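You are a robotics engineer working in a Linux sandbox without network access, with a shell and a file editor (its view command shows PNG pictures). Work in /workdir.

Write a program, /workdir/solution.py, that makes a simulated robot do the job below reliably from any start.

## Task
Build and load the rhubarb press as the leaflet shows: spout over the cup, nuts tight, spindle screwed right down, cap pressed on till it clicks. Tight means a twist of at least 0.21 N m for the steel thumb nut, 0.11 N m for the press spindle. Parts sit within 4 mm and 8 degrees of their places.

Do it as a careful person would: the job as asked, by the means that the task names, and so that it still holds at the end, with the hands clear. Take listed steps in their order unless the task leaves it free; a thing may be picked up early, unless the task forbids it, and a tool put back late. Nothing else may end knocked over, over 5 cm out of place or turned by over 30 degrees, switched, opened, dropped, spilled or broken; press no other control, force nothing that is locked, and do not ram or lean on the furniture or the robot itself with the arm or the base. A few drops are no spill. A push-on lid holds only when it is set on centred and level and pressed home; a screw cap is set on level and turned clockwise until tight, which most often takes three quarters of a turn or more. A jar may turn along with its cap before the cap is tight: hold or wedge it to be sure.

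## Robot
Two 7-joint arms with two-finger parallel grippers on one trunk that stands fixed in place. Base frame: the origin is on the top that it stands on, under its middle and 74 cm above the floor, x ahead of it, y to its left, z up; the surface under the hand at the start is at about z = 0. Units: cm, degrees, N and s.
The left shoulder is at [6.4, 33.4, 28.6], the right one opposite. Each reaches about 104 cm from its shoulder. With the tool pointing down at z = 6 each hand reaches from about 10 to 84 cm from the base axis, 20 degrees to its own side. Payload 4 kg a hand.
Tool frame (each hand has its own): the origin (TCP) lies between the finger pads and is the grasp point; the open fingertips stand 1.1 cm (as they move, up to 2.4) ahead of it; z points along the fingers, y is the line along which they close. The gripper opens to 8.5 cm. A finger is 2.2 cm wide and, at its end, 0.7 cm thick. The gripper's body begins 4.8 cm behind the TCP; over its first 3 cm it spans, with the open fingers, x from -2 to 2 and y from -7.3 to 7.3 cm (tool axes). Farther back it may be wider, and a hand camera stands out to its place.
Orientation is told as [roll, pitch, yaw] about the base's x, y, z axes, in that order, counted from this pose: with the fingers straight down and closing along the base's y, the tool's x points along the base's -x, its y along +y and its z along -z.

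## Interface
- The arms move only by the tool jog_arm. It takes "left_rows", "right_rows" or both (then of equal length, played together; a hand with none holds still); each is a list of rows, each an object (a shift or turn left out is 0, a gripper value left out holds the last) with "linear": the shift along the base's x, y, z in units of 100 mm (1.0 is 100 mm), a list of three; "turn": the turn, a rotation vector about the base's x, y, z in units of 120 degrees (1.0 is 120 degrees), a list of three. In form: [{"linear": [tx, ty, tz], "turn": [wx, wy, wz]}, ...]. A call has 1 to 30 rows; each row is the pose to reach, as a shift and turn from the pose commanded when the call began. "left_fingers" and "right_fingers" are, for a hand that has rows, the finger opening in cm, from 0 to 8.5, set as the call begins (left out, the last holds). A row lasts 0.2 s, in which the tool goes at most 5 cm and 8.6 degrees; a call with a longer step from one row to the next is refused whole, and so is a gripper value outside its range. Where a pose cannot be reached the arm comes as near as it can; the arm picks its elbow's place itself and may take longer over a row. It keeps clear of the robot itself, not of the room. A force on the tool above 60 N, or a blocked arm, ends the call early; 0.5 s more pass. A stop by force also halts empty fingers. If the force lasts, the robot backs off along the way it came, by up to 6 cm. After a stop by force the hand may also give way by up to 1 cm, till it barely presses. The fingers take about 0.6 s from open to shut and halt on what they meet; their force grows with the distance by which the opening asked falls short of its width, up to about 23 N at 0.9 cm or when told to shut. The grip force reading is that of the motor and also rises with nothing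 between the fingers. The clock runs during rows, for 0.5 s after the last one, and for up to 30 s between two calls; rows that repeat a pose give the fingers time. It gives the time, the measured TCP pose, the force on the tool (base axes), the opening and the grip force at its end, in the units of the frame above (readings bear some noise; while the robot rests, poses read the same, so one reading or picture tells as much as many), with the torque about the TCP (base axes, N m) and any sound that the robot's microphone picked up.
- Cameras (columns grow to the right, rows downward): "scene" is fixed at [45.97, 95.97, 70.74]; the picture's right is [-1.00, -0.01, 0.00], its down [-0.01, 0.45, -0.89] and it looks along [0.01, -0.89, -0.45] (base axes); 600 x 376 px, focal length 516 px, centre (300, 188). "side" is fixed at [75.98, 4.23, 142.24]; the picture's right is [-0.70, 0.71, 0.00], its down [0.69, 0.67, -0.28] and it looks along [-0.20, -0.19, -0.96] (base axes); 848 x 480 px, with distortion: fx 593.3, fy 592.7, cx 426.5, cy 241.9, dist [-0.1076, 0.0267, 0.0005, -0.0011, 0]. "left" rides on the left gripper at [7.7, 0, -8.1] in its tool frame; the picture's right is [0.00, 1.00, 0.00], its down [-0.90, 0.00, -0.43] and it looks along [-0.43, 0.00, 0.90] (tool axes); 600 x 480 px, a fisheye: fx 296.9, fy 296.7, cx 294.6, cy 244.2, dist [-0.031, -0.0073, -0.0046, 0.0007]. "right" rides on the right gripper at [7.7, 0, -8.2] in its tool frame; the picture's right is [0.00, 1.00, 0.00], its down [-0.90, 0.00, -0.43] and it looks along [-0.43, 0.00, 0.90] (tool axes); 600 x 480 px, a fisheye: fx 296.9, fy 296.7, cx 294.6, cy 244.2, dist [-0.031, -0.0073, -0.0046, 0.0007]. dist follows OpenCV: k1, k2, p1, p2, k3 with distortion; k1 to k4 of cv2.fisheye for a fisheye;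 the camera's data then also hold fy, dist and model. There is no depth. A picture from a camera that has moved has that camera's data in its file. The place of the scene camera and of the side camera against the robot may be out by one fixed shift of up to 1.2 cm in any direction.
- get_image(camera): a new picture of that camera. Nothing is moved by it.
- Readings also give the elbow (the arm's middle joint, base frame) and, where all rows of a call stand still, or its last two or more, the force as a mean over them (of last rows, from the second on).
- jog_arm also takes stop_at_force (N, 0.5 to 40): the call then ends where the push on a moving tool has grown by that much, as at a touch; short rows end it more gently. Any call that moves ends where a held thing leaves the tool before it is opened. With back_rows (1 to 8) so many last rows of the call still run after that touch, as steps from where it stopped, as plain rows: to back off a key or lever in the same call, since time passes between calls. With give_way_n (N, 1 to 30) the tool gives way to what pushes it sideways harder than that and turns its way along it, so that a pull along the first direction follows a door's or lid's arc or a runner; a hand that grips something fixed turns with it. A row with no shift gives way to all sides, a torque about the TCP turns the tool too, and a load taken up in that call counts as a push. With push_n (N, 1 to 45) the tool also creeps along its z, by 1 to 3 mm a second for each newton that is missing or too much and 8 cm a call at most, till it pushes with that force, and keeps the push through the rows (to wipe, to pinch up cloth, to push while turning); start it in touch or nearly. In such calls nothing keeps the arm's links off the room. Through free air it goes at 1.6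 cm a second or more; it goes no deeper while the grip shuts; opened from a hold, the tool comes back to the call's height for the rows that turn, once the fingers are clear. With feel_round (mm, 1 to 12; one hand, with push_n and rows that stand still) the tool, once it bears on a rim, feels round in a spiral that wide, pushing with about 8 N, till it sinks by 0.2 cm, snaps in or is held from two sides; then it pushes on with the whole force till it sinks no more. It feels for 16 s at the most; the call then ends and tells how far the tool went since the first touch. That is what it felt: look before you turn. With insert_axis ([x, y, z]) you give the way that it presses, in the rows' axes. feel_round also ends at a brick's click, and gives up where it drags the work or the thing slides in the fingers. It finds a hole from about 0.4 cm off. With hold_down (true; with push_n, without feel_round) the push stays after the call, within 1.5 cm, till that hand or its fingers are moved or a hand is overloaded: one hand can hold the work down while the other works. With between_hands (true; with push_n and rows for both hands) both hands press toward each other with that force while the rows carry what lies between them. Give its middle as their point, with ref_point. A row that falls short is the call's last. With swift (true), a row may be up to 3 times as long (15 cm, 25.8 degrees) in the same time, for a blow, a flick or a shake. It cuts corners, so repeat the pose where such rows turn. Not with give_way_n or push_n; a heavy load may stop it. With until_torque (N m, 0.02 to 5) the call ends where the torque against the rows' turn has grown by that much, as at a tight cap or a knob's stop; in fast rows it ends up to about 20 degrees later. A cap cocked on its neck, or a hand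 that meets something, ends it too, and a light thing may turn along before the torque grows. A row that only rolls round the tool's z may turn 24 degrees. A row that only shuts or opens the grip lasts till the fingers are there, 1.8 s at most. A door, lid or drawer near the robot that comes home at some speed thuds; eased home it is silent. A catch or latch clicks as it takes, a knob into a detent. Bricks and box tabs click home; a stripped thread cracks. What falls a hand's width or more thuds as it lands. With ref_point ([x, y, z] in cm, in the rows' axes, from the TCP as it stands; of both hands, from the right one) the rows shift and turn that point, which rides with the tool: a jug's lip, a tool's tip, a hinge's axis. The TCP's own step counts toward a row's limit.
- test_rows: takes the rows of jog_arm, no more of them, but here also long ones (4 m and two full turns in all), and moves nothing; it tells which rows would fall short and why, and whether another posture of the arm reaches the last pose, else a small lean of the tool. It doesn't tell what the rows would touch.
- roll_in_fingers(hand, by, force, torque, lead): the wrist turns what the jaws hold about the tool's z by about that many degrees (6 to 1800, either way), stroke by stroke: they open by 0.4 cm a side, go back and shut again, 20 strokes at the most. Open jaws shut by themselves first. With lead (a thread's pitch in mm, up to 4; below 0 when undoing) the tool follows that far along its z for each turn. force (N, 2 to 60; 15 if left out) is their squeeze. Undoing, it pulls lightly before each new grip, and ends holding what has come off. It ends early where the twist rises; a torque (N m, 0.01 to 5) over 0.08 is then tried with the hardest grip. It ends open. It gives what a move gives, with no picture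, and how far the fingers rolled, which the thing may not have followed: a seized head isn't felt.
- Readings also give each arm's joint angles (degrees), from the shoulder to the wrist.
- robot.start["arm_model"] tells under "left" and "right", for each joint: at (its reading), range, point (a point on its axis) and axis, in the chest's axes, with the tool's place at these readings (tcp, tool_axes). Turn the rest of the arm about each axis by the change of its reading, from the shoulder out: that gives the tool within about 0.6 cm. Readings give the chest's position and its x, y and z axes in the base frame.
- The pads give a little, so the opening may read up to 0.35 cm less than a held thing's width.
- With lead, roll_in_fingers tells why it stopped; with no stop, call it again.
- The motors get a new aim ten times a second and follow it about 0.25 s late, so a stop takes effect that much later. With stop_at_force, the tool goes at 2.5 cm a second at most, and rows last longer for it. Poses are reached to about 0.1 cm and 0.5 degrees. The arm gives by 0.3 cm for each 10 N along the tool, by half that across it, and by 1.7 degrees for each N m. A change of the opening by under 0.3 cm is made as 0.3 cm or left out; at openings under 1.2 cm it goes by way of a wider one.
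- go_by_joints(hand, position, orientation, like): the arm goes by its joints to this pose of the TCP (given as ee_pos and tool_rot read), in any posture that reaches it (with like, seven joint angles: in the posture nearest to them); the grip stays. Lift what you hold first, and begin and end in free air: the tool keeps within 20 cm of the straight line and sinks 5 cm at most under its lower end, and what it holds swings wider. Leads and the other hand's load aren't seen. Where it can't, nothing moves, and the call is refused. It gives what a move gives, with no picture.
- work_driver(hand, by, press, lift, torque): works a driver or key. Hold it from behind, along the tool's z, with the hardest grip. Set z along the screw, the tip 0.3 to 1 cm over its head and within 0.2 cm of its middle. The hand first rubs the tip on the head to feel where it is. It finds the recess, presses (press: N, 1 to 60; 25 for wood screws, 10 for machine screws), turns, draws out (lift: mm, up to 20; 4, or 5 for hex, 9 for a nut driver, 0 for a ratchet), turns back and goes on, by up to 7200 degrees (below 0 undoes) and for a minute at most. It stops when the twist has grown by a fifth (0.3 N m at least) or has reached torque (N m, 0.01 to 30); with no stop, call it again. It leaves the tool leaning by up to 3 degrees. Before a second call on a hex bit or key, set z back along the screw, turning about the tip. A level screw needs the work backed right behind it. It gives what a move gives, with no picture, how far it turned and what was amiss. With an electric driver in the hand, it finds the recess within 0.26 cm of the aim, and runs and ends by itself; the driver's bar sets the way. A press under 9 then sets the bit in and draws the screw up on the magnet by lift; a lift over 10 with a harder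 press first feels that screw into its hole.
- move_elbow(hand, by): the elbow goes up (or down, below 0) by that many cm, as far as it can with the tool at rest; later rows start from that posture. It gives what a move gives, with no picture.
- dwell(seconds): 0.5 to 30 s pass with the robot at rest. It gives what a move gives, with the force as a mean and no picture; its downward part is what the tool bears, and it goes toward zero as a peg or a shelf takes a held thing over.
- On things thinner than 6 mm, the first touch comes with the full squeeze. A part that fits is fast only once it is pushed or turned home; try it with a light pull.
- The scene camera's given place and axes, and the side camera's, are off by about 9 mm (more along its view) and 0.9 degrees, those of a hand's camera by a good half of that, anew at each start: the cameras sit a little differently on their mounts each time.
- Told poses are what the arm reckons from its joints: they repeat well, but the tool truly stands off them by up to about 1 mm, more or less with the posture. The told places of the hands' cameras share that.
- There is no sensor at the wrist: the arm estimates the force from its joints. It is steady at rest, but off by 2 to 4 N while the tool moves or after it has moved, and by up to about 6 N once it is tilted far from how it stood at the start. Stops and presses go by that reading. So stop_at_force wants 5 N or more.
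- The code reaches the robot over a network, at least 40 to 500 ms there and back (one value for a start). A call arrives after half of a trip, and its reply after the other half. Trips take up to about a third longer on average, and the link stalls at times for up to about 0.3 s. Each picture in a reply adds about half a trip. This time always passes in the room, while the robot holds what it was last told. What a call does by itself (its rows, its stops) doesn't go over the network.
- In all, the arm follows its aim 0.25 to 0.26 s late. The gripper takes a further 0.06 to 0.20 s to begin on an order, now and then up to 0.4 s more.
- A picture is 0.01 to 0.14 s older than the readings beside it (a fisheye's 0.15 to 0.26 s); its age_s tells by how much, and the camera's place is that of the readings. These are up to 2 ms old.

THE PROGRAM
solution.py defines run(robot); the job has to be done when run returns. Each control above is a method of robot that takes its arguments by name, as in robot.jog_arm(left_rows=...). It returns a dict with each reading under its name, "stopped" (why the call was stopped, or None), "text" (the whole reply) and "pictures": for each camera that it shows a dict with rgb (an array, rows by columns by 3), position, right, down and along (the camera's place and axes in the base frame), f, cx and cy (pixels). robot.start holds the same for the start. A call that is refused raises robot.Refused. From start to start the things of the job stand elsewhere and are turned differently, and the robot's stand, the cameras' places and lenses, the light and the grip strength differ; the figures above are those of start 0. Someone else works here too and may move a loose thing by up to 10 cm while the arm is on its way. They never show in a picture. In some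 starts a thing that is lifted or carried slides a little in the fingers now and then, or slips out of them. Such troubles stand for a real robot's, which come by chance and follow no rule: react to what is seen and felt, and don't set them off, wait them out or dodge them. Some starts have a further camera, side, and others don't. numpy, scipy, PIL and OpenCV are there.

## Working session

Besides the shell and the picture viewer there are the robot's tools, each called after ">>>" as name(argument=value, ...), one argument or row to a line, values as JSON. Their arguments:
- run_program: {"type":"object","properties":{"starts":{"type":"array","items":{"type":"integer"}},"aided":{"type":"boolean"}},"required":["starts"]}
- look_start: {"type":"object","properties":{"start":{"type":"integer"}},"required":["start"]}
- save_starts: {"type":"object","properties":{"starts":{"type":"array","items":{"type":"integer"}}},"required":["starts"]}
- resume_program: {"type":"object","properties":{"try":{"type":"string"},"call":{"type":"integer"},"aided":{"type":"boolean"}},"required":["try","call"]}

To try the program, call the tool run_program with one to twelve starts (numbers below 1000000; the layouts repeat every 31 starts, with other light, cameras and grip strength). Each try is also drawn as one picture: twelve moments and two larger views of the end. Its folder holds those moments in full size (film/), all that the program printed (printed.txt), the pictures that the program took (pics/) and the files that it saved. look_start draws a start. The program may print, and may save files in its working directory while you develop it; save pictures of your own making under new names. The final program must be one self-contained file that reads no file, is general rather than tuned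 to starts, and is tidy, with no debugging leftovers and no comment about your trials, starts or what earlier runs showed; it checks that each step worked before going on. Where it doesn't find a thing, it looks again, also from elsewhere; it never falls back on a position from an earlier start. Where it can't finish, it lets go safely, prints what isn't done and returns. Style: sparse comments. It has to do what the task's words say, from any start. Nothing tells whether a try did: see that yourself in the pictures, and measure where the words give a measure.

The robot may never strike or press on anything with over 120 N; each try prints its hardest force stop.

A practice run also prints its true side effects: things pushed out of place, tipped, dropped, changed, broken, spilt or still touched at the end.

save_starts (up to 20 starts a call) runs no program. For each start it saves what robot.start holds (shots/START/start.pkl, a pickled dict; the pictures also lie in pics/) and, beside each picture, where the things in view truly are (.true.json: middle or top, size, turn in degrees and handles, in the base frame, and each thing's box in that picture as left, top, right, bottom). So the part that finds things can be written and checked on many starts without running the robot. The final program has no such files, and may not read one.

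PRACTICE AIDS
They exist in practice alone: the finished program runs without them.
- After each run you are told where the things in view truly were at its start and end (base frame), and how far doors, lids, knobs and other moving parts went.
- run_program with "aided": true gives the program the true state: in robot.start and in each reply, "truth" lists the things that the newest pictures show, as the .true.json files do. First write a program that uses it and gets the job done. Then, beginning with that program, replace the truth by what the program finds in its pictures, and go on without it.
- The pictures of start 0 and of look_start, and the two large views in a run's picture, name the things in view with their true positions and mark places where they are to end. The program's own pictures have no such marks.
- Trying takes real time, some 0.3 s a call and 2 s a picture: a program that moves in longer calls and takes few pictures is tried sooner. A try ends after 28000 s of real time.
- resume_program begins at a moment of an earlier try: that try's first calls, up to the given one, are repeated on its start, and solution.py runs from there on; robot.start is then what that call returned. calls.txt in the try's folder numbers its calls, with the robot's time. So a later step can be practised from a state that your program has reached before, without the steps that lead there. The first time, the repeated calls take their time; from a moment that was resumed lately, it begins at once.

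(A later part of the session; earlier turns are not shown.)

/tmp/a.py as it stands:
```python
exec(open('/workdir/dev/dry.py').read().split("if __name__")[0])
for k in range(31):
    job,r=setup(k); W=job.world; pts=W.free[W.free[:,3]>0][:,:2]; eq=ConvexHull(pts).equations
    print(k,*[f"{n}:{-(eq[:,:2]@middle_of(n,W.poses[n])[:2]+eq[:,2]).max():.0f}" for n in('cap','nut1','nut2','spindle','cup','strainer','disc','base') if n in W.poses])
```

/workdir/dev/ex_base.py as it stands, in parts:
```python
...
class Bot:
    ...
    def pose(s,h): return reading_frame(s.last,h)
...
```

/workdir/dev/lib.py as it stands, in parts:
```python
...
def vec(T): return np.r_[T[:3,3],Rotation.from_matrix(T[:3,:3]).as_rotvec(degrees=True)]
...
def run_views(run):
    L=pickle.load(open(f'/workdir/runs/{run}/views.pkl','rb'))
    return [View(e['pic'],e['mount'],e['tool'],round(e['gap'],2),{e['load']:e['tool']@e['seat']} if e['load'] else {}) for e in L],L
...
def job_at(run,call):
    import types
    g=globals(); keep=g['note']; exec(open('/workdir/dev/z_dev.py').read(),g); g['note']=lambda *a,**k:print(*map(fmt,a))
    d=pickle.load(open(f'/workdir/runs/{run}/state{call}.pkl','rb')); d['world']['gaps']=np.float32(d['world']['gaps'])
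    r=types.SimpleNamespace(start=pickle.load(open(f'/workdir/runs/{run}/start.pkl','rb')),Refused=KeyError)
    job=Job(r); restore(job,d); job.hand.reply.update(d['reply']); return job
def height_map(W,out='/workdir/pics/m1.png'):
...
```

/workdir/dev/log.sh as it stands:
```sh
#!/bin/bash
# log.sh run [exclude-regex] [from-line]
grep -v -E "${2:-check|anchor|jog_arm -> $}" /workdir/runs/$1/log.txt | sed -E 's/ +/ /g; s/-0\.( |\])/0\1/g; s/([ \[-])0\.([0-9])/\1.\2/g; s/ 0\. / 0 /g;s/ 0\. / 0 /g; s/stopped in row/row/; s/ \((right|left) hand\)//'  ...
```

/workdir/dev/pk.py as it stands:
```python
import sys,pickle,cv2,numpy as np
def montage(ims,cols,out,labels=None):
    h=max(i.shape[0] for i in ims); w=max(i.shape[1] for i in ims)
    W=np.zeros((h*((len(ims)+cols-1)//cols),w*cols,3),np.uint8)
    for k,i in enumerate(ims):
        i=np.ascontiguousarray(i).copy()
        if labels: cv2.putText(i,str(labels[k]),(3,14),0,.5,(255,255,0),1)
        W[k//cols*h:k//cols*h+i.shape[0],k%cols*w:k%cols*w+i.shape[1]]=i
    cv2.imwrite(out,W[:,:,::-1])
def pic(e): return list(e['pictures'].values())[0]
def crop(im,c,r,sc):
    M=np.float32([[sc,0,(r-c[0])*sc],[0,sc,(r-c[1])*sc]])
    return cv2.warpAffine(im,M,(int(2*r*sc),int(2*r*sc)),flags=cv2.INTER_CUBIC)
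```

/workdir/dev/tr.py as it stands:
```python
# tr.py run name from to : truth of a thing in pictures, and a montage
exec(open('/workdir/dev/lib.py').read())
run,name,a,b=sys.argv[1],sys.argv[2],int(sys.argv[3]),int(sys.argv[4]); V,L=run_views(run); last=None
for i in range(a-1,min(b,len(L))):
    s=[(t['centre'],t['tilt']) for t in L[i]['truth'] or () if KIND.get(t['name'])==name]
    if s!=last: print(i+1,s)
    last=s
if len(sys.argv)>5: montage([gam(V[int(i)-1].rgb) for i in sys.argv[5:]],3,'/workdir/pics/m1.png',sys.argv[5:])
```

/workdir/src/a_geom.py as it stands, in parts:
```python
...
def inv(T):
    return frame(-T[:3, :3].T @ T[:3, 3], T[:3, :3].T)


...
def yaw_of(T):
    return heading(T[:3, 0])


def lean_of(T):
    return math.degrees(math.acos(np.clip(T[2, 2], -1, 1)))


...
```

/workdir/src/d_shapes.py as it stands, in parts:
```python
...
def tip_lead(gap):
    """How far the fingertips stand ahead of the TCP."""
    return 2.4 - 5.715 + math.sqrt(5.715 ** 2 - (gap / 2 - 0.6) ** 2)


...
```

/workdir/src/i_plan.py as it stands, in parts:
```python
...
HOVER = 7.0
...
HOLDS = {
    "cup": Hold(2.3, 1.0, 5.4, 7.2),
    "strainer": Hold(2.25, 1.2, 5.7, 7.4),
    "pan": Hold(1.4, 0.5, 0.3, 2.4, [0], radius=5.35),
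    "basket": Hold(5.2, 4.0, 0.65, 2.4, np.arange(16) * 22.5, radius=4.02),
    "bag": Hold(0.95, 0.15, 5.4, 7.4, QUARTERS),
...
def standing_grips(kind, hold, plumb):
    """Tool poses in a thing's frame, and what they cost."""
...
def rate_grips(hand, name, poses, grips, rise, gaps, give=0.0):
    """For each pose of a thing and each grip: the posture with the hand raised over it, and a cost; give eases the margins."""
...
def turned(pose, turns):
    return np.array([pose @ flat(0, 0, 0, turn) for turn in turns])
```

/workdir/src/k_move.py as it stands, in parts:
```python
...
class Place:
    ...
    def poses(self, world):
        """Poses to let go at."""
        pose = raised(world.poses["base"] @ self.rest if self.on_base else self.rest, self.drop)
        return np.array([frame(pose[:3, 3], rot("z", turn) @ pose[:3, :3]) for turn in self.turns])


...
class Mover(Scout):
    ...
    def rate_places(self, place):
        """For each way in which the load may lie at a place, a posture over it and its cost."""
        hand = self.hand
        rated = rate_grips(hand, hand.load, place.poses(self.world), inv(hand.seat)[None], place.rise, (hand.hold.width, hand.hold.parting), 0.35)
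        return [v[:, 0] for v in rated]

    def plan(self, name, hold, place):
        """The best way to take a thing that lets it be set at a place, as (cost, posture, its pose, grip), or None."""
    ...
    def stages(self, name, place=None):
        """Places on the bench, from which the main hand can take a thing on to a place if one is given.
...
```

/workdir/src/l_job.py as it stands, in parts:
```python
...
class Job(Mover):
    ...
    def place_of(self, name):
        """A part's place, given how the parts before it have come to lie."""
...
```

View /workdir/pics/m1.png

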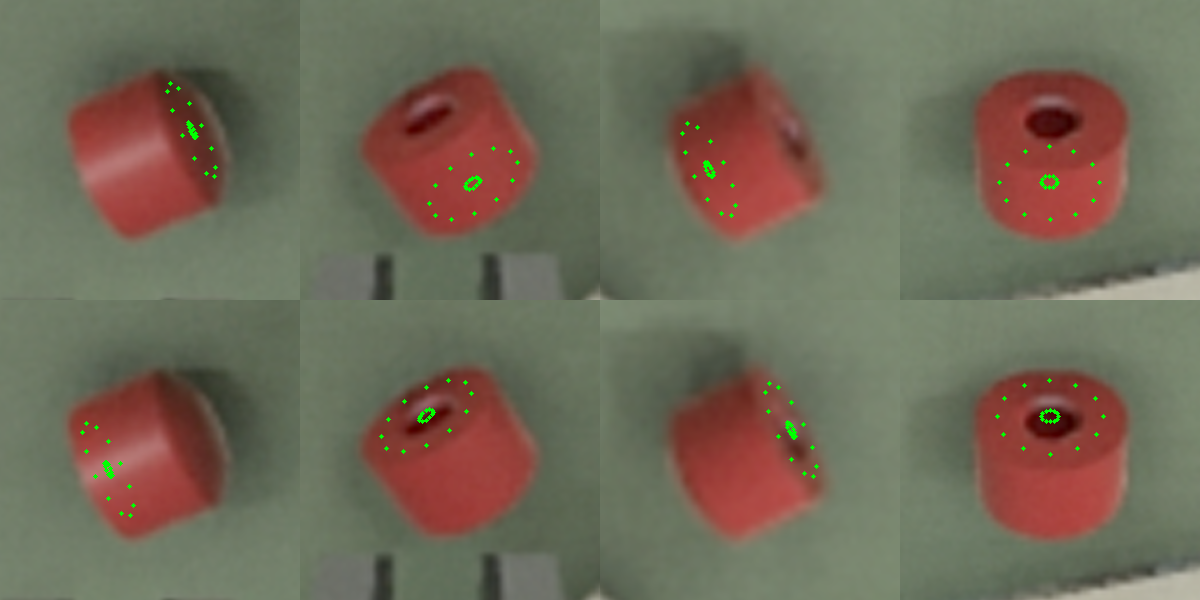

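```bash
cd /workdir; sed -n 168,246p src/d_shapes.py; grep -l "rests cap" runs/*/log.txt | xargs grep -H "rests cap" | cut -c1-150
```

```text
                      [circle(2.86, 2.65), circle(2.54, 2.65), circle(2.0, 1.82)], fine=[circle(2.86, 1.87), circle(1.45, 0)]),
    "pan": Shape([tube(5.5, 0, 2.2, 5.25), tube(5.5, 0, 0.25), box(0.95, 1.4, 0, 1.4, y=-6.8)],
                 [circle(5.5, 2.2, span=(-78, 258)), circle(5.2, 2.2, span=(-78, 258)),
                  *(segment((x, -5.5, 2.2), (x, -8.2, 1.1), 0.25) for x in (-0.95, -0.66, 0.66, 0.95))], fine=[circle(5.5, 0.03)]),
    "basket": basket_shape(),
    "bag": Pillow(),
    "disc": Shape([tube(2.88, 0, 0.8), tube(2.75, 0, 0.9)], [circle(2.86, 0.86)],
                  fine=[circle(2.88, 0.05), *(circle(r + side, 0.9) for r in (0.59, 1.39, 2.22) for side in (-0.11, 0.11))]),
    "plate": Shape([tube(3.55, 0, 1.0), tube(1.4, 1.0, 2.8)], [circle(3.55, 1.0), circle(1.39, 2.8)],
                   [(0, 0, 1.4, 1.2, 2.7)], [circle(3.55, 0.03)]),
    "beam": Shape([box(9.9, 1.7, 0, 1.8)], [rectangle(9.9, 1.7, 1.8, spacing=0.7)],
                  fine=[circle(0.65, 1.8), circle(0.51, 1.8, POST_X), circle(0.51, 1.8, -POST_X)]),
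    "nut": Shape([tube(1.45, 0.5, 1.55), tube(0.87, 0, 1.6)], [circle(1.47, 1.54), circle(0.42, 1.6)],
                 [(0, 0, 1.47, 0.5, 1.6)], [circle(1.47, 0.52), circle(0.87, 0), circle(0.42, 0)]),
    "spindle": Shape([tube(0.58, 0.15, 4.1), tube(0.47, 0, 0.15), tube(1.46, 4.1, 5.5), box(0.48, 0.48, 5.5, 6.8), tube(0.3, 6.8, 7.55)],
                     [circle(1.47, 4.12), circle(1.47, 5.48), circle(0.48, 0)],
                     [(0, 0, 0.57, 0.2, 4.0), (0, 0, 1.48, 4.1, 5.5), (0, 0, 0.3, 6.8, 7.55)], [circle(0.3, 7.55), circle(0.185, 7.7)]),
    "square": Shape([tube(1.5, 4.1, 5.5), box(0.48, 0.48, 5.5, 6.8), tube(0.3, 6.8, 7.7)],
                    [circle(1.48, 5.48)[::2], rectangle(0.48, 0.48, 6.75, spacing=0.15), rectangle(0.48, 0.48, 5.5, spacing=0.1),
                     *(segment((x, y, 5.5), (x, y, 6.8), 0.15) for x in (-0.48, 0.48) for y in (-0.48, 0.48))]),
    "handle": Shape([box(5.2, 1.08, 0, 1.3)], [rectangle(5.2, 1.09, 1.3, 0.45, 0.55), rectangle(0.52, 0.52, 1.3, spacing=0.2)]),
    "cap": Shape([tube(1.08, 0, 1.4)], [circle(1.09, 1.4), circle(1.09, 0.05)], [(0, 0, 1.1, 0.1, 1.3)]),
    "holder": Shape([box(2.2, 2.2, 0, 4.5)], [rectangle(2.2, 2.2, 4.5, spacing=0.3), circle(0.68, 4.5)]),
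    "leaflet": leaflet_shape(),
}


# The tilts at which a fallen thing comes to rest.
TILTS = {"cup": (0, 90, 180), "strainer": (0, 53, 180), "nut": (0, 90, 180), "cap": (0, 90, 180), "spindle": (77.4, 94)}


def resting(kind, tilt):
    """Pose of a thing that lies on the bench at a tilt, its middle over the origin."""
    R, shape = rot("y", tilt), SHAPES[kind]
    low = min(s.pose[2, 3] * R[2, 2] - np.abs(R[2]) @ s.half for s in shape.solids)
    return frame([-R[0, 2] * shape.middle[2], 0, -low], R)


def on_its_side(pose):
    return 30 < lean_of(pose) < 150


def tip_lead(gap):
    """How far the fingertips stand ahead of the TCP."""
    return 2.4 - 5.715 + math.sqrt(5.715 ** 2 - (gap / 2 - 0.6) ** 2)


@functools.lru_cache(maxsize=64)
def finger_shape(gap):
    tip, y = tip_lead(gap), gap / 2
    solids, edges = [box(2, 7.5, -9, -5.2)], []
    for s in (1, -1):
        link = frame((0, s * (y + 0.67), tip - 4.4), rot("x", -s * math.degrees(math.asin((y - 0.6) / 5.715))))
        solids += [Solid(link @ flat(0, 0, -2.5), (1.9, 0.65, 2.7)), box(1.3, 2.5, -8, tip - 3.95, y=s * (y + 2.5))]
        solids += [box(1.1, 0.31, tip - 3.8, tip - 0.3, y=s * (y + 0.31)), box(0.75, 0.31, tip - 3.8, tip, y=s * (y + 0.31)),
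                   box(0.75, 0.32, tip - 3.8, tip - 0.65, y=s * (y + 0.93))]
        edges += [segment((1.1, s * (y + dy), tip - 3.7), (1.1, s * (y + dy), tip - 0.5), 0.25) for dy in (0.07, 0.58)]
        edges += [segment((1.1, s * (y + 0.12), tip - 3.8), (1.1, s * (y + 0.53), tip - 3.8), 0.08),
                  segment((-0.7, s * y, tip), (0.7, s * y, tip), 0.15)]
    return Shape(solids, edges)


def hand_balls(gap):
    """Gripper and hand camera as rows of x, y, z and radius, in the tool frame."""
    tip, y = tip_lead(gap), gap / 2
    balls = [(0, 0, -6.6, 1.9), (0, 0, -11, 3.9), (8.1, 0, -8.9, 2.2), (5.3, 0, -10.8, 1.2)]
    balls += [(0, 0, -z, 4.8) for z in (15, 19, 23, 27)]
    for s in (1, -1):
        balls += [(x, s * (y + 0.33), tip - dz, 0.33) for x in (-0.75, 0, 0.75) for dz in (0.36, 1.1, 2.0, 3.0)]
        balls += [(x, s * (y + 0.9), tip - dz, 0.38) for x in (-0.4, 0.4) for dz in (1.05, 2.0, 3.0)]
        elbow, hip = np.array([y + 2.35, tip - 5.0]), np.array([6.15 + 0.06 * gap, -6.5 - 0.27 * gap])
        balls += [(x, s * (y + 0.8), tip - 4.3, 0.75) for x in (-1.2, 0, 1.2)]
        for t in np.linspace(0, 1, 4):
            link = elbow + t * (hip - elbow)
            balls += [(x, s * link[0], link[1], 0.85) for x in (-0.8, 0.8)]
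        balls += [(0, s * 2.4, -7.5, 2.1), (-4.2, s * 1.1, -8.5, 1.6), (6.0, s * 2.8, -15.2, 2.3)]
    return np.array(balls)


runs/037_start60/log.txt:[99|p31]#9 rests cap {0: np.float64(0.45), 90: np.float64(0.67), 180: np.float64(0.42)} [27.3  -3.03  1.08]
runs/037_start60/log.txt:[121|p38]#12 rests cap {0: np.float64(0.61), 90: np.float64(0.4), 180: np.float64(0.62)} [ 47.48 -20.9    1.4 ]
runs/038_start38/log.txt:[120|p46]#12 rests cap {0: np.float64(0.75), 90: np.float64(0.44), 180: np.float64(0.76)} [27.02 -2.05  1.4 ]
runs/038_start38/log.txt:[142|p53]#15 rests cap {0: np.float64(0.47), 90: np.float64(0.74), 180: np.float64(0.46)} [28.08  7.79  1.08]
runs/038_start38/log.txt:[164|p60]#18 rests cap {0: np.float64(0.79), 90: np.float64(0.4), 180: np.float64(0.79)} [ 47.93 -53.43   0.  ]
runs/038_start57/log.txt:[124|p46]#12 rests cap {0: np.float64(0.8), 90: np.float64(0.41), 180: np.float64(0.82)} [43.57  1.77  1.4 ]
runs/038_start57/log.txt:[150|p53]#15 rests cap {0: np.float64(0.46), 90: np.float64(0.77), 180: np.float64(0.46)} [ 60.21 -20.26   1.08]
runs/038_start57/log.txt:[173|p60]#18 rests cap {0: np.float64(0.79), 90: np.float64(0.44), 180: np.float64(0.8)} [21.6  18.78  1.4 ]
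runs/049_start68/log.txt:[406|p98]#81 rests cap 0.28 {0: -4, 90: 15, 180: -55} -1 [37.18 31.03  1.08]
runs/049_start68/log.txt:[413|p101]#82 rests cap 0.33 {0: -11, 90: 25, 180: -61} -4 [40.21 31.46  1.08]
runs/049_start68/log.txt:[421|p104]#83 rests cap 0.24 {0: -8, 90: 7, 180: -26} -16 [31.52 37.36  1.08]
runs/049_start68/log.txt:[440|p113]#84 rests cap 0.32 {0: -19, 90: 22, 180: -49} 11 [38.32 30.75  1.08]
runs/049_start68/log.txt:[447|p116]#85 rests cap 0.25 {0: 5, 90: 7, 180: -41} -9 [40.29 31.48  1.08]
runs/049_start68/log.txt:[454|p119]#86 rests cap 0.21 {0: -9, 90: 3, 180: 6} -9 [31.53 37.89  1.4 ]
runs/049_start68/log.txt:[473|p128]#87 rests cap 0.32 {0: -16, 90: 23, 180: -40} 17 [38.29 30.68  1.08]
runs/049_start68/log.txt:[480|p131]#88 rests cap 0.29 {0: -4, 90: 17, 180: -29} 2 [40.25 31.6   1.08]
runs/049_start68/log.txt:[487|p134]#89 rests cap 0.24 {0: -22, 90: 9, 180: -17} -20 [31.93 37.84  1.08]
runs/049_start68/log.txt:[506|p143]#90 rests cap 0.24 {0: -25, 90: 6, 180: -44} -5 [37.68 31.53  1.08]
runs/049_start68/log.txt:[513|p146]#91 rests cap 0.26 {0: -8, 90: 12, 180: -46} 0 [41.35 31.9   1.08]
runs/049_start68/log.txt:[520|p149]#92 rests cap 0.27 {0: -8, 90: 12, 180: -4} -17 [31.57 37.7   1.08]
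runs/049_start68/log.txt:[539|p158]#93 rests cap 0.32 {0: -21, 90: 22, 180: -32} -1 [38.26 30.85  1.08]
runs/049_start68/log.txt:[546|p161]#94 rests cap 0.30 {0: -8, 90: 17, 180: -58} -4 [40.23 31.45  1.08]
runs/049_start68/log.txt:[553|p164]#95 rests cap 0.28 {0: -10, 90: 15, 180: 1} -13 [31.43 36.73  1.08]
runs/049_start68/log.txt:[572|p173]#96 rests cap 0.22 {0: -23, 90: 3, 180: -30} -4 [37.72 31.68  1.08]
runs/049_start68/log.txt:[580|p176]#97 rests cap 0.30 {0: -4, 90: 1, 180: 25} -4 [42.24 32.28  1.4 ]
runs/049_start68/log.txt:[587|p179]#98 rests cap 0.25 {0: -7, 90: 9, 180: -9} -11 [31.37 36.83  1.08]
runs/049_start68/log.txt:[606|p188]#99 rests cap 0.31 {0: -19, 90: 20, 180: -43} 16 [37.24 31.58  1.08]
runs/049_start68/log.txt:[614|p191]#100 rests cap 0.31 {0: 0, 90: 9, 180: -48} -3 [40.28 31.5   1.08]
runs/049_start68/log.txt:[621|p194]#101 rests cap 0.31 {0: -9, 90: 20, 180: -18} -8 [31.41 37.15  1.08]
runs/049_start68/log.txt:[640|p203]#102 rests cap 0.23 {0: -23, 90: 5, 180: -44} -7 [37.65 31.57  1.08]
runs/049_start68/log.txt:[647|p206]#103 rests cap 0.31 {0: 2, 90: 20, 180: -46} -2 [40.33 31.37  1.08]
runs/049_start68/log.txt:[654|p209]#104 rests cap 0.28 {0: -12, 90: 14, 180: -5} -15 [31.66 37.71  1.08]
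runs/049_start68/log.txt:[673|p218]#105 rests cap 0.25 {0: -25, 90: 4, 180: -46} -1 [38.31 32.88  1.08]
runs/049_start68/log.txt:[680|p221]#106 rests cap 0.31 {0: -3, 90: 14, 180: -18} -4 [40.21 31.56  1.08]
runs/049_start68/log.txt:[687|p224]#107 rests cap 0.29 {0: -7, 90: 16, 180: -24} -8 [31.57 36.92  1.08]
runs/049_start68/log.txt:[706|p233]#108 rests cap 0.36 {0: -28, 90: 30, 180: -47} -6 [38.22 30.74  1.08]
runs/049_start68/log.txt:[713|p236]#109 rests cap 0.35 {0: 2, 90: 2, 180: -45} -45 [40.64 31.97  0.  ]
runs/049_start68/log.txt:[720|p239]#110 rests cap 0.31 {0: -5, 90: 22, 180: -28} -13 [31.54 36.98  1.08]
runs/049_start68/log.txt:[739|p248]#111 rests cap 0.30 {0: -18, 90: 19, 180: -39} 0 [38.3  30.72  1.08]
runs/049_start68/log.txt:[746|p251]#112 rests cap 0.29 {0: -13, 90: 11, 180: -59} -7 [40.24 31.57  1.08]
runs/049_start68/log.txt:[753|p254]#113 rests cap 0.28 {0: -5, 90: 15, 180: -8} -10 [31.6  37.29  1.08]
runs/049_start68/log.txt:[772|p263]#114 rests cap 0.31 {0: -12, 90: 19, 180: -44} 4 [37.35 31.62  1.08]
runs/049_start68/log.txt:[780|p266]#115 rests cap 0.29 {0: -6, 90: 10, 180: -50} -6 [40.21 31.62  1.08]
runs/049_start68/log.txt:[787|p269]#116 rests cap 0.29 {0: -3, 90: 16, 180: -8} -19 [31.48 36.69  1.08]
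runs/049_start68/log.txt:[806|p278]#117 rests cap 0.32 {0: -6, 90: 22, 180: -28} 19 [38.24 30.8   1.08]
runs/049_start68/log.txt:[813|p281]#118 rests cap 0.31 {0: -9, 90: 19, 180: -61} -5 [40.2  31.63  1.08]
runs/049_start68/log.txt:[820|p284]#119 rests cap 0.27 {0: -5, 90: 12, 180: 4} -16 [31.65 37.55  1.08]
runs/049_start68/log.txt:[839|p293]#120 rests cap 0.32 {0: -23, 90: 23, 180: -55} 8 [38.27 30.72  1.08]
runs/049_start68/log.txt:[846|p296]#121 rests cap 0.30 {0: -10, 90: 18, 180: -56} -6 [40.2  31.43  1.08]
runs/049_start68/log.txt:[853|p299]#122 rests cap 0.29 {0: -6, 90: 17, 180: -19} -4 [31.48 36.61  1.08]
runs/049_start68/log.txt:[872|p308]#123 rests cap 0.32 {0: -20, 90: 22, 180: -40} -3 [37.08 31.2   1.08]
runs/049_start68/log.txt:[879|p311]#124 rests cap 0.30 {0: -5, 90: 14, 180: -46} 10 [41.3  32.13  1.08]
runs/049_start68/log.txt:[886|p314]#125 rests cap 0.28 {0: -5, 90: 15, 180: -31} -12 [31.51 36.68  1.08]
runs/049_start68/log.txt:[905|p323]#126 rests cap 0.30 {0: -26, 90: 19, 180: -37} -15 [38.25 30.91  1.08]
runs/049_start68/log.txt:[912|p326]#127 rests cap 0.29 {0: -13, 90: 15, 180: -57} -9 [40.2  31.43  1.08]
runs/049_start68/log.txt:[919|p329]#128 rests cap 0.28 {0: -16, 90: 14, 180: -27} -7 [31.49 36.87  1.08]
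runs/049_start68/log.txt:[938|p338]#129 rests cap 0.33 {0: -25, 90: 25, 180: -46} 3 [38.25 30.77  1.08]
runs/049_start68/log.txt:[945|p341]#130 rests cap 0.29 {0: -7, 90: 13, 180: -59} -4 [40.3  31.58  1.08]
runs/049_start68/log.txt:[952|p344]#131 rests cap 0.26 {0: -14, 90: 11, 180: -19} -9 [31.41 36.61  1.08]
runs/050_start75/log.txt:[466|p108]#86 rests cap 0.76 {0: 2, 90: 87, 180: -11} 68 [ 25.33 -42.16   1.08]
```

```bash
cd /workdir; cat > /tmp/t.py <<'E'
exec(open('/workdir/dev/lib.py').read())
V,L=run_views('050_start75'); job=job_at('050_start75',439); e=L[116]; h=job.hand; W=job.world
W.poses=dict(e['poses']); h.load='cap'; h.seat=e['seat']; h.hold=HOLDS['cap']; h.held=2.2
print(vec(inv(h.seat)), (inv(h.seat)@[0,0,tip_lead(2.2),1]), lean_of(e['tool']@e['seat']))
h.reply[h.side+'_finger_gap']=2.2
print(h.pose@h.seat)
for st in job.stages('cap',job.place_of('cap')):
    print(st.rest[:3,3],len(st.turns),np.isfinite(job.rate_places(st)[1]).sum())
E
python3 /tmp/t.py
```

```text
[ -0.08  -0.     2.06  -0.29 174.27   0.28] [ 0.16  0.01 -0.31  1.  ] 0.15290822259580097
[[ -0.     1.     0.    51.65]
 [ -1.    -0.     0.08 -38.53]
 [  0.08  -0.     1.    22.46]
 [  0.     0.     0.     1.  ]]
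[ 42.61 -47.12   0.  ] 24 0
[ 48.61 -53.12   0.  ] 24 0
[ 60.61 -53.12   0.  ] 22 0
[ 42.61 -23.12   0.  ] 22 0
[ 51.61 -20.12   0.  ] 24 0
[ 60.61 -20.12   0.  ] 24 0
[ 54.61 -59.12   0.  ] 24 0
[33.61 -8.12  0.  ] 24 0
```

```bash
cd /workdir; dev/log.sh 050_start76 'anchor|jog_arm -> $' | awk '/MARK spindle/{f=1} f' | head -20; dev/log.sh 050_start76 'anchor|jog_arm -> $' | head -12;  ls runs/050_start76/state*
```

```text
[368|p83] MARK spindle 875 s
[368|p83] ways handle None
[370|p83] calibrated 0 None None
[370|p83] TROUBLE handle the right camera does not see the base
[372|p83] ways handle None
[374|p83] calibrated 0 None None
[374|p83] TROUBLE handle the right camera does not see the base
[376|p83] ways handle None
[378|p83] calibrated 0 None None
[378|p83] TROUBLE handle the right camera does not see the base
[380|p83] ways handle None
[382|p83] calibrated 0 None None
[382|p83] TROUBLE handle the right camera does not see the base
[384|p83] ways handle None
[386|p83] calibrated 0 None None
[386|p83] TROUBLE handle the right camera does not see the base
[388|p83] ways handle None
[390|p83] calibrated 0 None None
[390|p83] TROUBLE handle the right camera does not see the base
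[392|p83] ways handle None
[9|p3] calibrated 3 [-.18 -.21 .5 .04 .25 -.18] [43.64 48.64 0 ]
[16|p6] calibrated 6 [-.16 -.22 .46 .07 .27 .06] [43.69 48.65 0 ]
[16|p6] survey 3 missing [] wanted 12
[22|p9] survey 6 missing [] wanted 3
[27|p11] survey 8 missing [] wanted 0
[27|p11] MARK survey 108 s
[27|p11] ways cup (48, 32)
[30|p12] check cup .71 [-.05 -.14]
[30|p12] check holder .63 [.05 .01]
[30|p12] check spindle .34 [-.06 -.08]
[33|p12] gripped cup 5.36 [-2.5 1. 1.9]
[34|p13]#1 seat cup .53 [-.11 -.02 -.04 0 .01 0 ]
runs/050_start76/state102.pkl
runs/050_start76/state123.pkl
runs/050_start76/state153.pkl
runs/050_start76/state173.pkl
runs/050_start76/state194.pkl
runs/050_start76/state215.pkl
runs/050_start76/state237.pkl
runs/050_start76/state27.pkl
runs/050_start76/state281.pkl
runs/050_start76/state326.pkl
runs/050_start76/state368.pkl
runs/050_start76/state48.pkl
runs/050_start76/state79.pkl
```

```bash
cd /workdir; cat dev/why.py dev/dry.py; cat > /tmp/t.py <<'E'
exec(open('/workdir/dev/lib.py').read())
job=job_at('050_start76',368); W=job.world; h=job.hand
for n,T in W.poses.items(): print(n,T[:3,3],round(yaw_of(T)))
print(h.joints,h.pose[:3,3])
pl=job.place_of('handle'); hold=HOLDS['handle']; poses=turned(W.poses['handle'],hold.turns)
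grips,prices=map(np.array,zip(*standing_grips('handle',hold,pl.plumb)))
print(rate_grips(h,'handle',poses,grips,HOVER,(hold.width,hold.wide))[1])
print(rate_grips(h,'handle',pl.poses(W),grips,pl.rise,(hold.width,hold.parting))[1])
for st in job.stages('handle',pl): print(st.rest[:3,3],len(st.turns),job.plan('handle',hold,st) is not None)
height_map(W)
E
python3 /tmp/t.py
```

```text
exec(open('/workdir/dev/dry.py').read())
def upto(k,name):
    job,r=setup(k); W=job.world
    for n in PLACES:
        if n==name: break
        W.poses[n]=raised(PLACES[n].poses(W)[0],-PLACES[n].drop); W.built.append(n)
    r.cur=name; return job
def why(k,name):
    job=upto(k,name); W=job.world; pose=W.poses[name]; kind=kind_of(name); place=job.place_of(name)
    out=f'{k} {name} at {pose[:2,3]} y{yaw_of(pose):.0f} base {W.poses["base"][:2,3]}'
    for h in (job.main,*[h for h in job.hands if h is not job.main]):
        job.use(h)
        ly=lean_of(pose)>45; grips,pit=grips_for(kind,ly); poses=turned(pose,[0] if ly else HOLDS[kind][0])
        c=rate_grips(h,name,poses,grips,HOVER,HOLDS[kind][5])[1].min(0); o=rate_grips(h,name,place.poses(W),grips,place.rise,parting(kind))[1].min(0)
        out+=f'\n   {h.side} take {sorted(set(pit[np.isfinite(c)].tolist()))} place {sorted(set(pit[np.isfinite(o)].tolist()))}'
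    job.use(job.main); print(out,'stages',len(list(job.stages(name,place))))
if sys.argv[0].endswith('a.py'):
  for k,n in [(4,'beam'),(5,'beam'),(8,'beam'),(11,'beam'),(15,'beam'),(18,'beam'),(4,'spindle'),(27,'spindle'),(4,'handle'),(24,'bag1'),(24,'plate'),(24,'nut1'),(24,'spindle')]: why(k,n)
exec(open('/workdir/dev/lib.py').read())
import warnings; warnings.filterwarnings("ignore")
LOG=[]
def note(*a,**k):
    if a[0] in('stage','TROUBLE'): LOG.append(' '.join(str(x) for x in a))
    if a[0]=='inland': LOG.append(f'{a[1]} {a[2]:.0f}-{a[3]:.0f}')
class Kin:
    class Refused(Exception): pass
    def __init__(s,k):
        s.start=pickle.load(open(f'/workdir/shots/{k}/start.pkl','rb')); s.r={a:b for a,b in s.start.items() if a.startswith(('left_','right_'))}; s.arms={h:Arm(s.start,h) for h in('left','right')}; s.job=None; s.n=0
    def put(s,h,q,T):
        s.n+=1
        s.r[h+'_joint angles']=list(q); s.r[h+'_ee_pos']=list(T[:3,3]); s.r[h+'_tool_rot']=list(Rotation.from_matrix(T[:3,:3]@DOWN).as_euler('xyz',degrees=True))
        return dict(s.r,stopped=None,text='heard: snap')
    def go_by_joints(s,hand,position,orientation,like): return s.put(hand,like,frame(position,Rotation.from_euler('xyz',orientation,degrees=True).as_matrix()@DOWN))
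    def jog_arm(s,**k):
        h='left' if 'left_rows' in k else 'right'; T0=reading_frame(s.r,h); q=np.array(s.r[h+'_joint angles'])
        for row in k[h+'_rows']:
            T=frame(T0[:3,3]+10*np.array(row.get('linear',[0,0,0])),Rotation.from_rotvec(120*np.array(row['turn']),degrees=True).as_matrix()@T0[:3,:3])
            q2,ok=s.arms[h].refine([q],T[None],rounds=15)
            if ok[0] and s.arms[h].slack(q2[0])>-.6: q=q2[0]; last=T
            else:
                last=s.arms[h].chain(q)[0][0]
                if T[2,3]<33: LOG.append(f'jog short {s.cur} z{T[2,3]:.0f} q{np.round(q2[0])}')
                break
        if h+'_fingers' in k: s.r[h+'_finger_gap']=k[h+'_fingers'] or s.width
        return s.put(h,q,last)
    def roll_in_fingers(s,**k): s.job.world.poses[s.cur][2,3]=PLACES[s.cur].rest[2,3]-THREADS[kind_of(s.cur)][0]; return dict(s.r,stopped='torque asked',text='',**{'fingers rolled':0})
Hand.look=lambda s:types.SimpleNamespace(pose=s.pose@s.camera,tool=s.pose)
import types,os
class Dry(Job):
    def review(s,*a): pass
    def take(s,name,hold,*a): s.robot.width=hold.width; return Job.take(s,name,hold,*a)
    def see_load(s,*a,**k): return True
    def see_base(s,*a): return s.world.poses['base']
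    def calibrate(s,*a): return True
    def lower(s,pose): s.hand.slide(raised(s.hand.aim,-s.height(pose))); return 0
    def start_nut(s,place): pose=s.bring(place); s.lower(pose); s.release(pose,5)
    def seen_from_above(s,name,view): return True
    def seen_close(s,name,views): return s.world.poses[name]
def latest(k):
    for d in sorted(glob.glob('/workdir/runs/0[3-9]*_start*')+glob.glob('/workdir/runs/1*_start*'),reverse=True):
        if int(d.split('start')[1])%31==k and os.path.exists(d+'/log.txt'):
            m=[l for l in open(d+'/log.txt') if 'MARK survey' in l]
            if m: return d,int(m[0][1:].split('|')[0])
def setup(k):
    d,c=latest(k); st=pickle.load(open(f'{d}/state{c}.pkl','rb')); r=Kin(k); r.start=pickle.load(open(d+'/start.pkl','rb')); r.arms={h:Arm(r.start,h) for h in('left','right')}
    job=r.job=Dry(r); W=job.world; W.__dict__.update(st['world']); W.gaps=np.float32(W.gaps)
    p=W.poses.get('spindle')
    if p is not None and lean_of(p)>45: W.poses['spindle']=flat(*apply(p,UP*SHAPES['spindle'].middle[2])[:2],0,heading(p[:3,2]))@resting('spindle',94 if k==4 else 77.4)
    W.edges=ConvexHull(W.free[W.free[:,3]>0][:,:2]).equations-[0,0,1.5]
    W.parked={k:Shape([Solid(p,(6,6,6),0.0) for p in v]) for k,v in st['parked'].items()}
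    for h,v in zip(job.hands,st['hands']): h.__dict__.update(v); h.arm.low[1]=r.arms[h.side].low[1]=-40
    job.hand=job.main=[h for h in job.hands if h.side==st['main']][0]
    r.r={a:b for a,b in st['reply'].items() if a.startswith(('left_','right_'))}; job.hand.reply.update(r.r)
    return job,r
def dry(k):
    LOG.clear(); t=time.time(); job,r=setup(k); W=job.world; B=W.poses['base']
    miss=[n for n in PLACES if n not in W.poses]
    globals()['TRIES']=2
    import io,contextlib
    with contextlib.redirect_stdout(io.StringIO()):
      for name in PLACES:
        r.cur=name
        if name in miss: continue
        n=len(LOG)
        try: job.fit(name)
        except Trouble: job.hand.load=None; W.poses[name]=PLACES[name].poses(W)[0]; W.built.append(name)
        LOG[n:]=[name+':'+l if l.startswith('stage') else l for l in LOG[n:]]
      try: job.withdraw()
      except Trouble as e: LOG.append(str(e))
    print(k,job.main.side[0],f'd{np.linalg.norm(job.main.arm.shoulder[:2]-B[:2,3]):.0f}',f'{time.time()-t:.0f}s',*miss,'|','; '.join(dict.fromkeys(l if 'stage' not in l else l.split()[2]+'>'+l.split()[1][0]+l.split()[3] for l in LOG)),flush=True)
if __name__=='__main__' and sys.argv[0].endswith('dry.py'):
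    for k in sys.argv[1:]:
        if latest(int(k)): dry(int(k))
base [43.71 48.68  0.  ] -49
leaflet [57.62 23.99  0.  ] -148
holder [25.72 38.53  0.  ] 44
handle [22.93 22.69  0.  ] 138
cap [22.58 34.16  0.  ] 0
cup [36.56 42.63  1.01] 86
strainer [36.76 42.59  2.8 ] -139
pan [43.81 48.81  5.6 ] -48
basket [43.74 48.8   6.  ] -3
bag1 [43.62 48.68  6.  ] -48
disc [43.87 48.7   7.81] -94
bag2 [43.7  48.82  8.7 ] -49
plate [43.69 48.94 10.49] -4
beam [43.8  48.71 15.85] 132
nut1 [49.26 42.35 17.68] 131
nut2 [38.24 54.88 17.69] -139
spindle [43.78 48.63 13.64] -78
[-24.2  22.7   1.3  87.2  -3.9  79.5 -18.3] [43.74 48.57 26.16]
[[  inf   inf  1.25   inf  0.  ]
 [  inf 23.09   inf 15.     inf]]
[[inf inf inf inf inf]
 [inf inf inf inf inf]
 [inf inf inf inf inf]
 [inf inf inf inf inf]]
```

View /workdir/pics/m1.png

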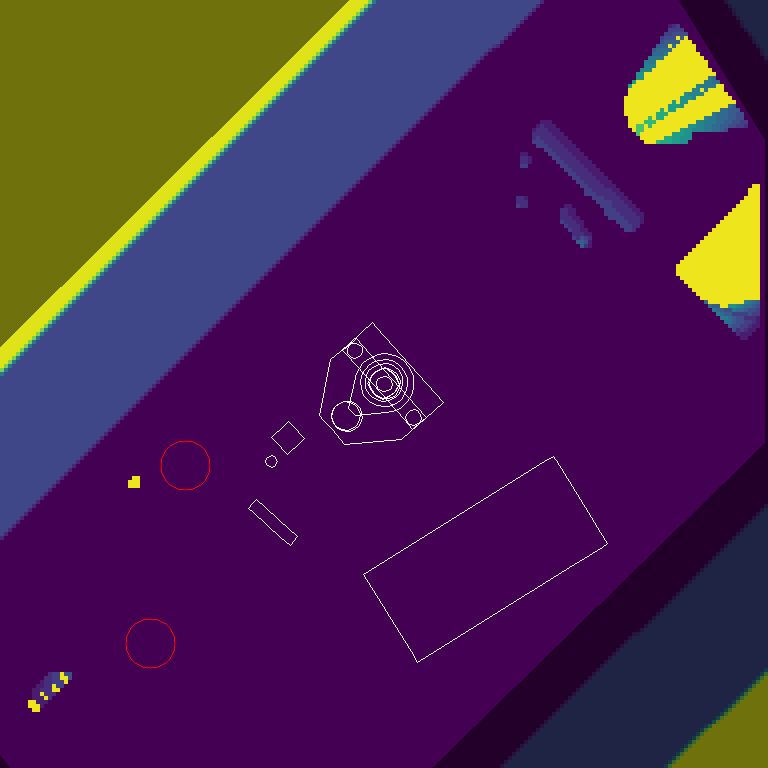

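```bash
cd /workdir; dev/log.sh 050_start72 'anchor|jog_arm -> $' | awk '/MARK pan/{f=1} f{print} /MARK basket/{exit}' | cut -c1-110 | awk 'NR<16 || NR>52'; python3 dev/tr.py 050_start72 basket 1 90
```

```text
[89|p25] MARK pan 194 s
[89|p25] ways basket (33, 32)
[92|p26] check basket .72 [.05 .03]
[95|p26] gripped basket .00 [-3. -3.1 -1.6]
[96|p26] TROUBLE basket the fingers got no proper hold of the basket
[97|p26] ways basket (26, 32)
[100|p27] check basket .07 [-.1 -.24]
[100|p27] search basket 1 False
[100|p27] search basket 1 False
[100|p27] search basket 1 False
[100|p27] search basket 1 False
[100|p27] TROUBLE basket the basket is not to be found
[101|p27] ways basket (31, 32)
[104|p28] check basket .04 [.2 .37]
[104|p28] search basket 1 False
[124|p33] search basket 1 False
[124|p33] TROUBLE basket the basket is not to be found
[125|p33] ways basket (38, 32)
[128|p34] check basket .05 [.1 .44]
[128|p34] search basket 1 False
[128|p34] search basket 1 False
[128|p34] search basket 1 False
[128|p34] search basket 1 False
[128|p34] TROUBLE basket the basket is not to be found
[129|p34] ways basket (51, 45)
[132|p35] check basket .11 [ .1 -.11]
[132|p35] search basket 1 False
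[132|p35] search basket 1 [-7.57 .86]
[132|p35] TROUBLE basket not where they were: basket
[133|p35] ways basket (40, 32)
[136|p36] check basket .76 [-.04 0 ]
[139|p36] gripped basket .93 [-.3 -3.3 -2.6]
[140|p37]#19 seat basket .48 [-.03 .13 0 .04 -.01 .53]
[144|p38]#20 load basket .40 .10 .40 False
[148|p39]#22 load basket .44 -.09 .48 False
[151|p39] jog_arm -> row 9: force
[151|p39] lowered .01 [-1.2 -1.4 -1.3]
[155|p40]#24 inspect basket .79 .97 [.08 .03] -1.05
[155|p40] MARK basket 274 s
1 [([93.4, -50.1, 2.9], 0)]
27 [([85.8, -49.3, 2.9], 0)]
37 [([85.8, -49.2, 3.0], 1)]
38 [([51.4, -38.1, 23.5], 2)]
39 [([51.4, -38.1, 12.0], 2)]
40 [([51.5, -38.1, 8.9], 0)]
88 [([51.5, -38.2, 8.9], 0)]
```

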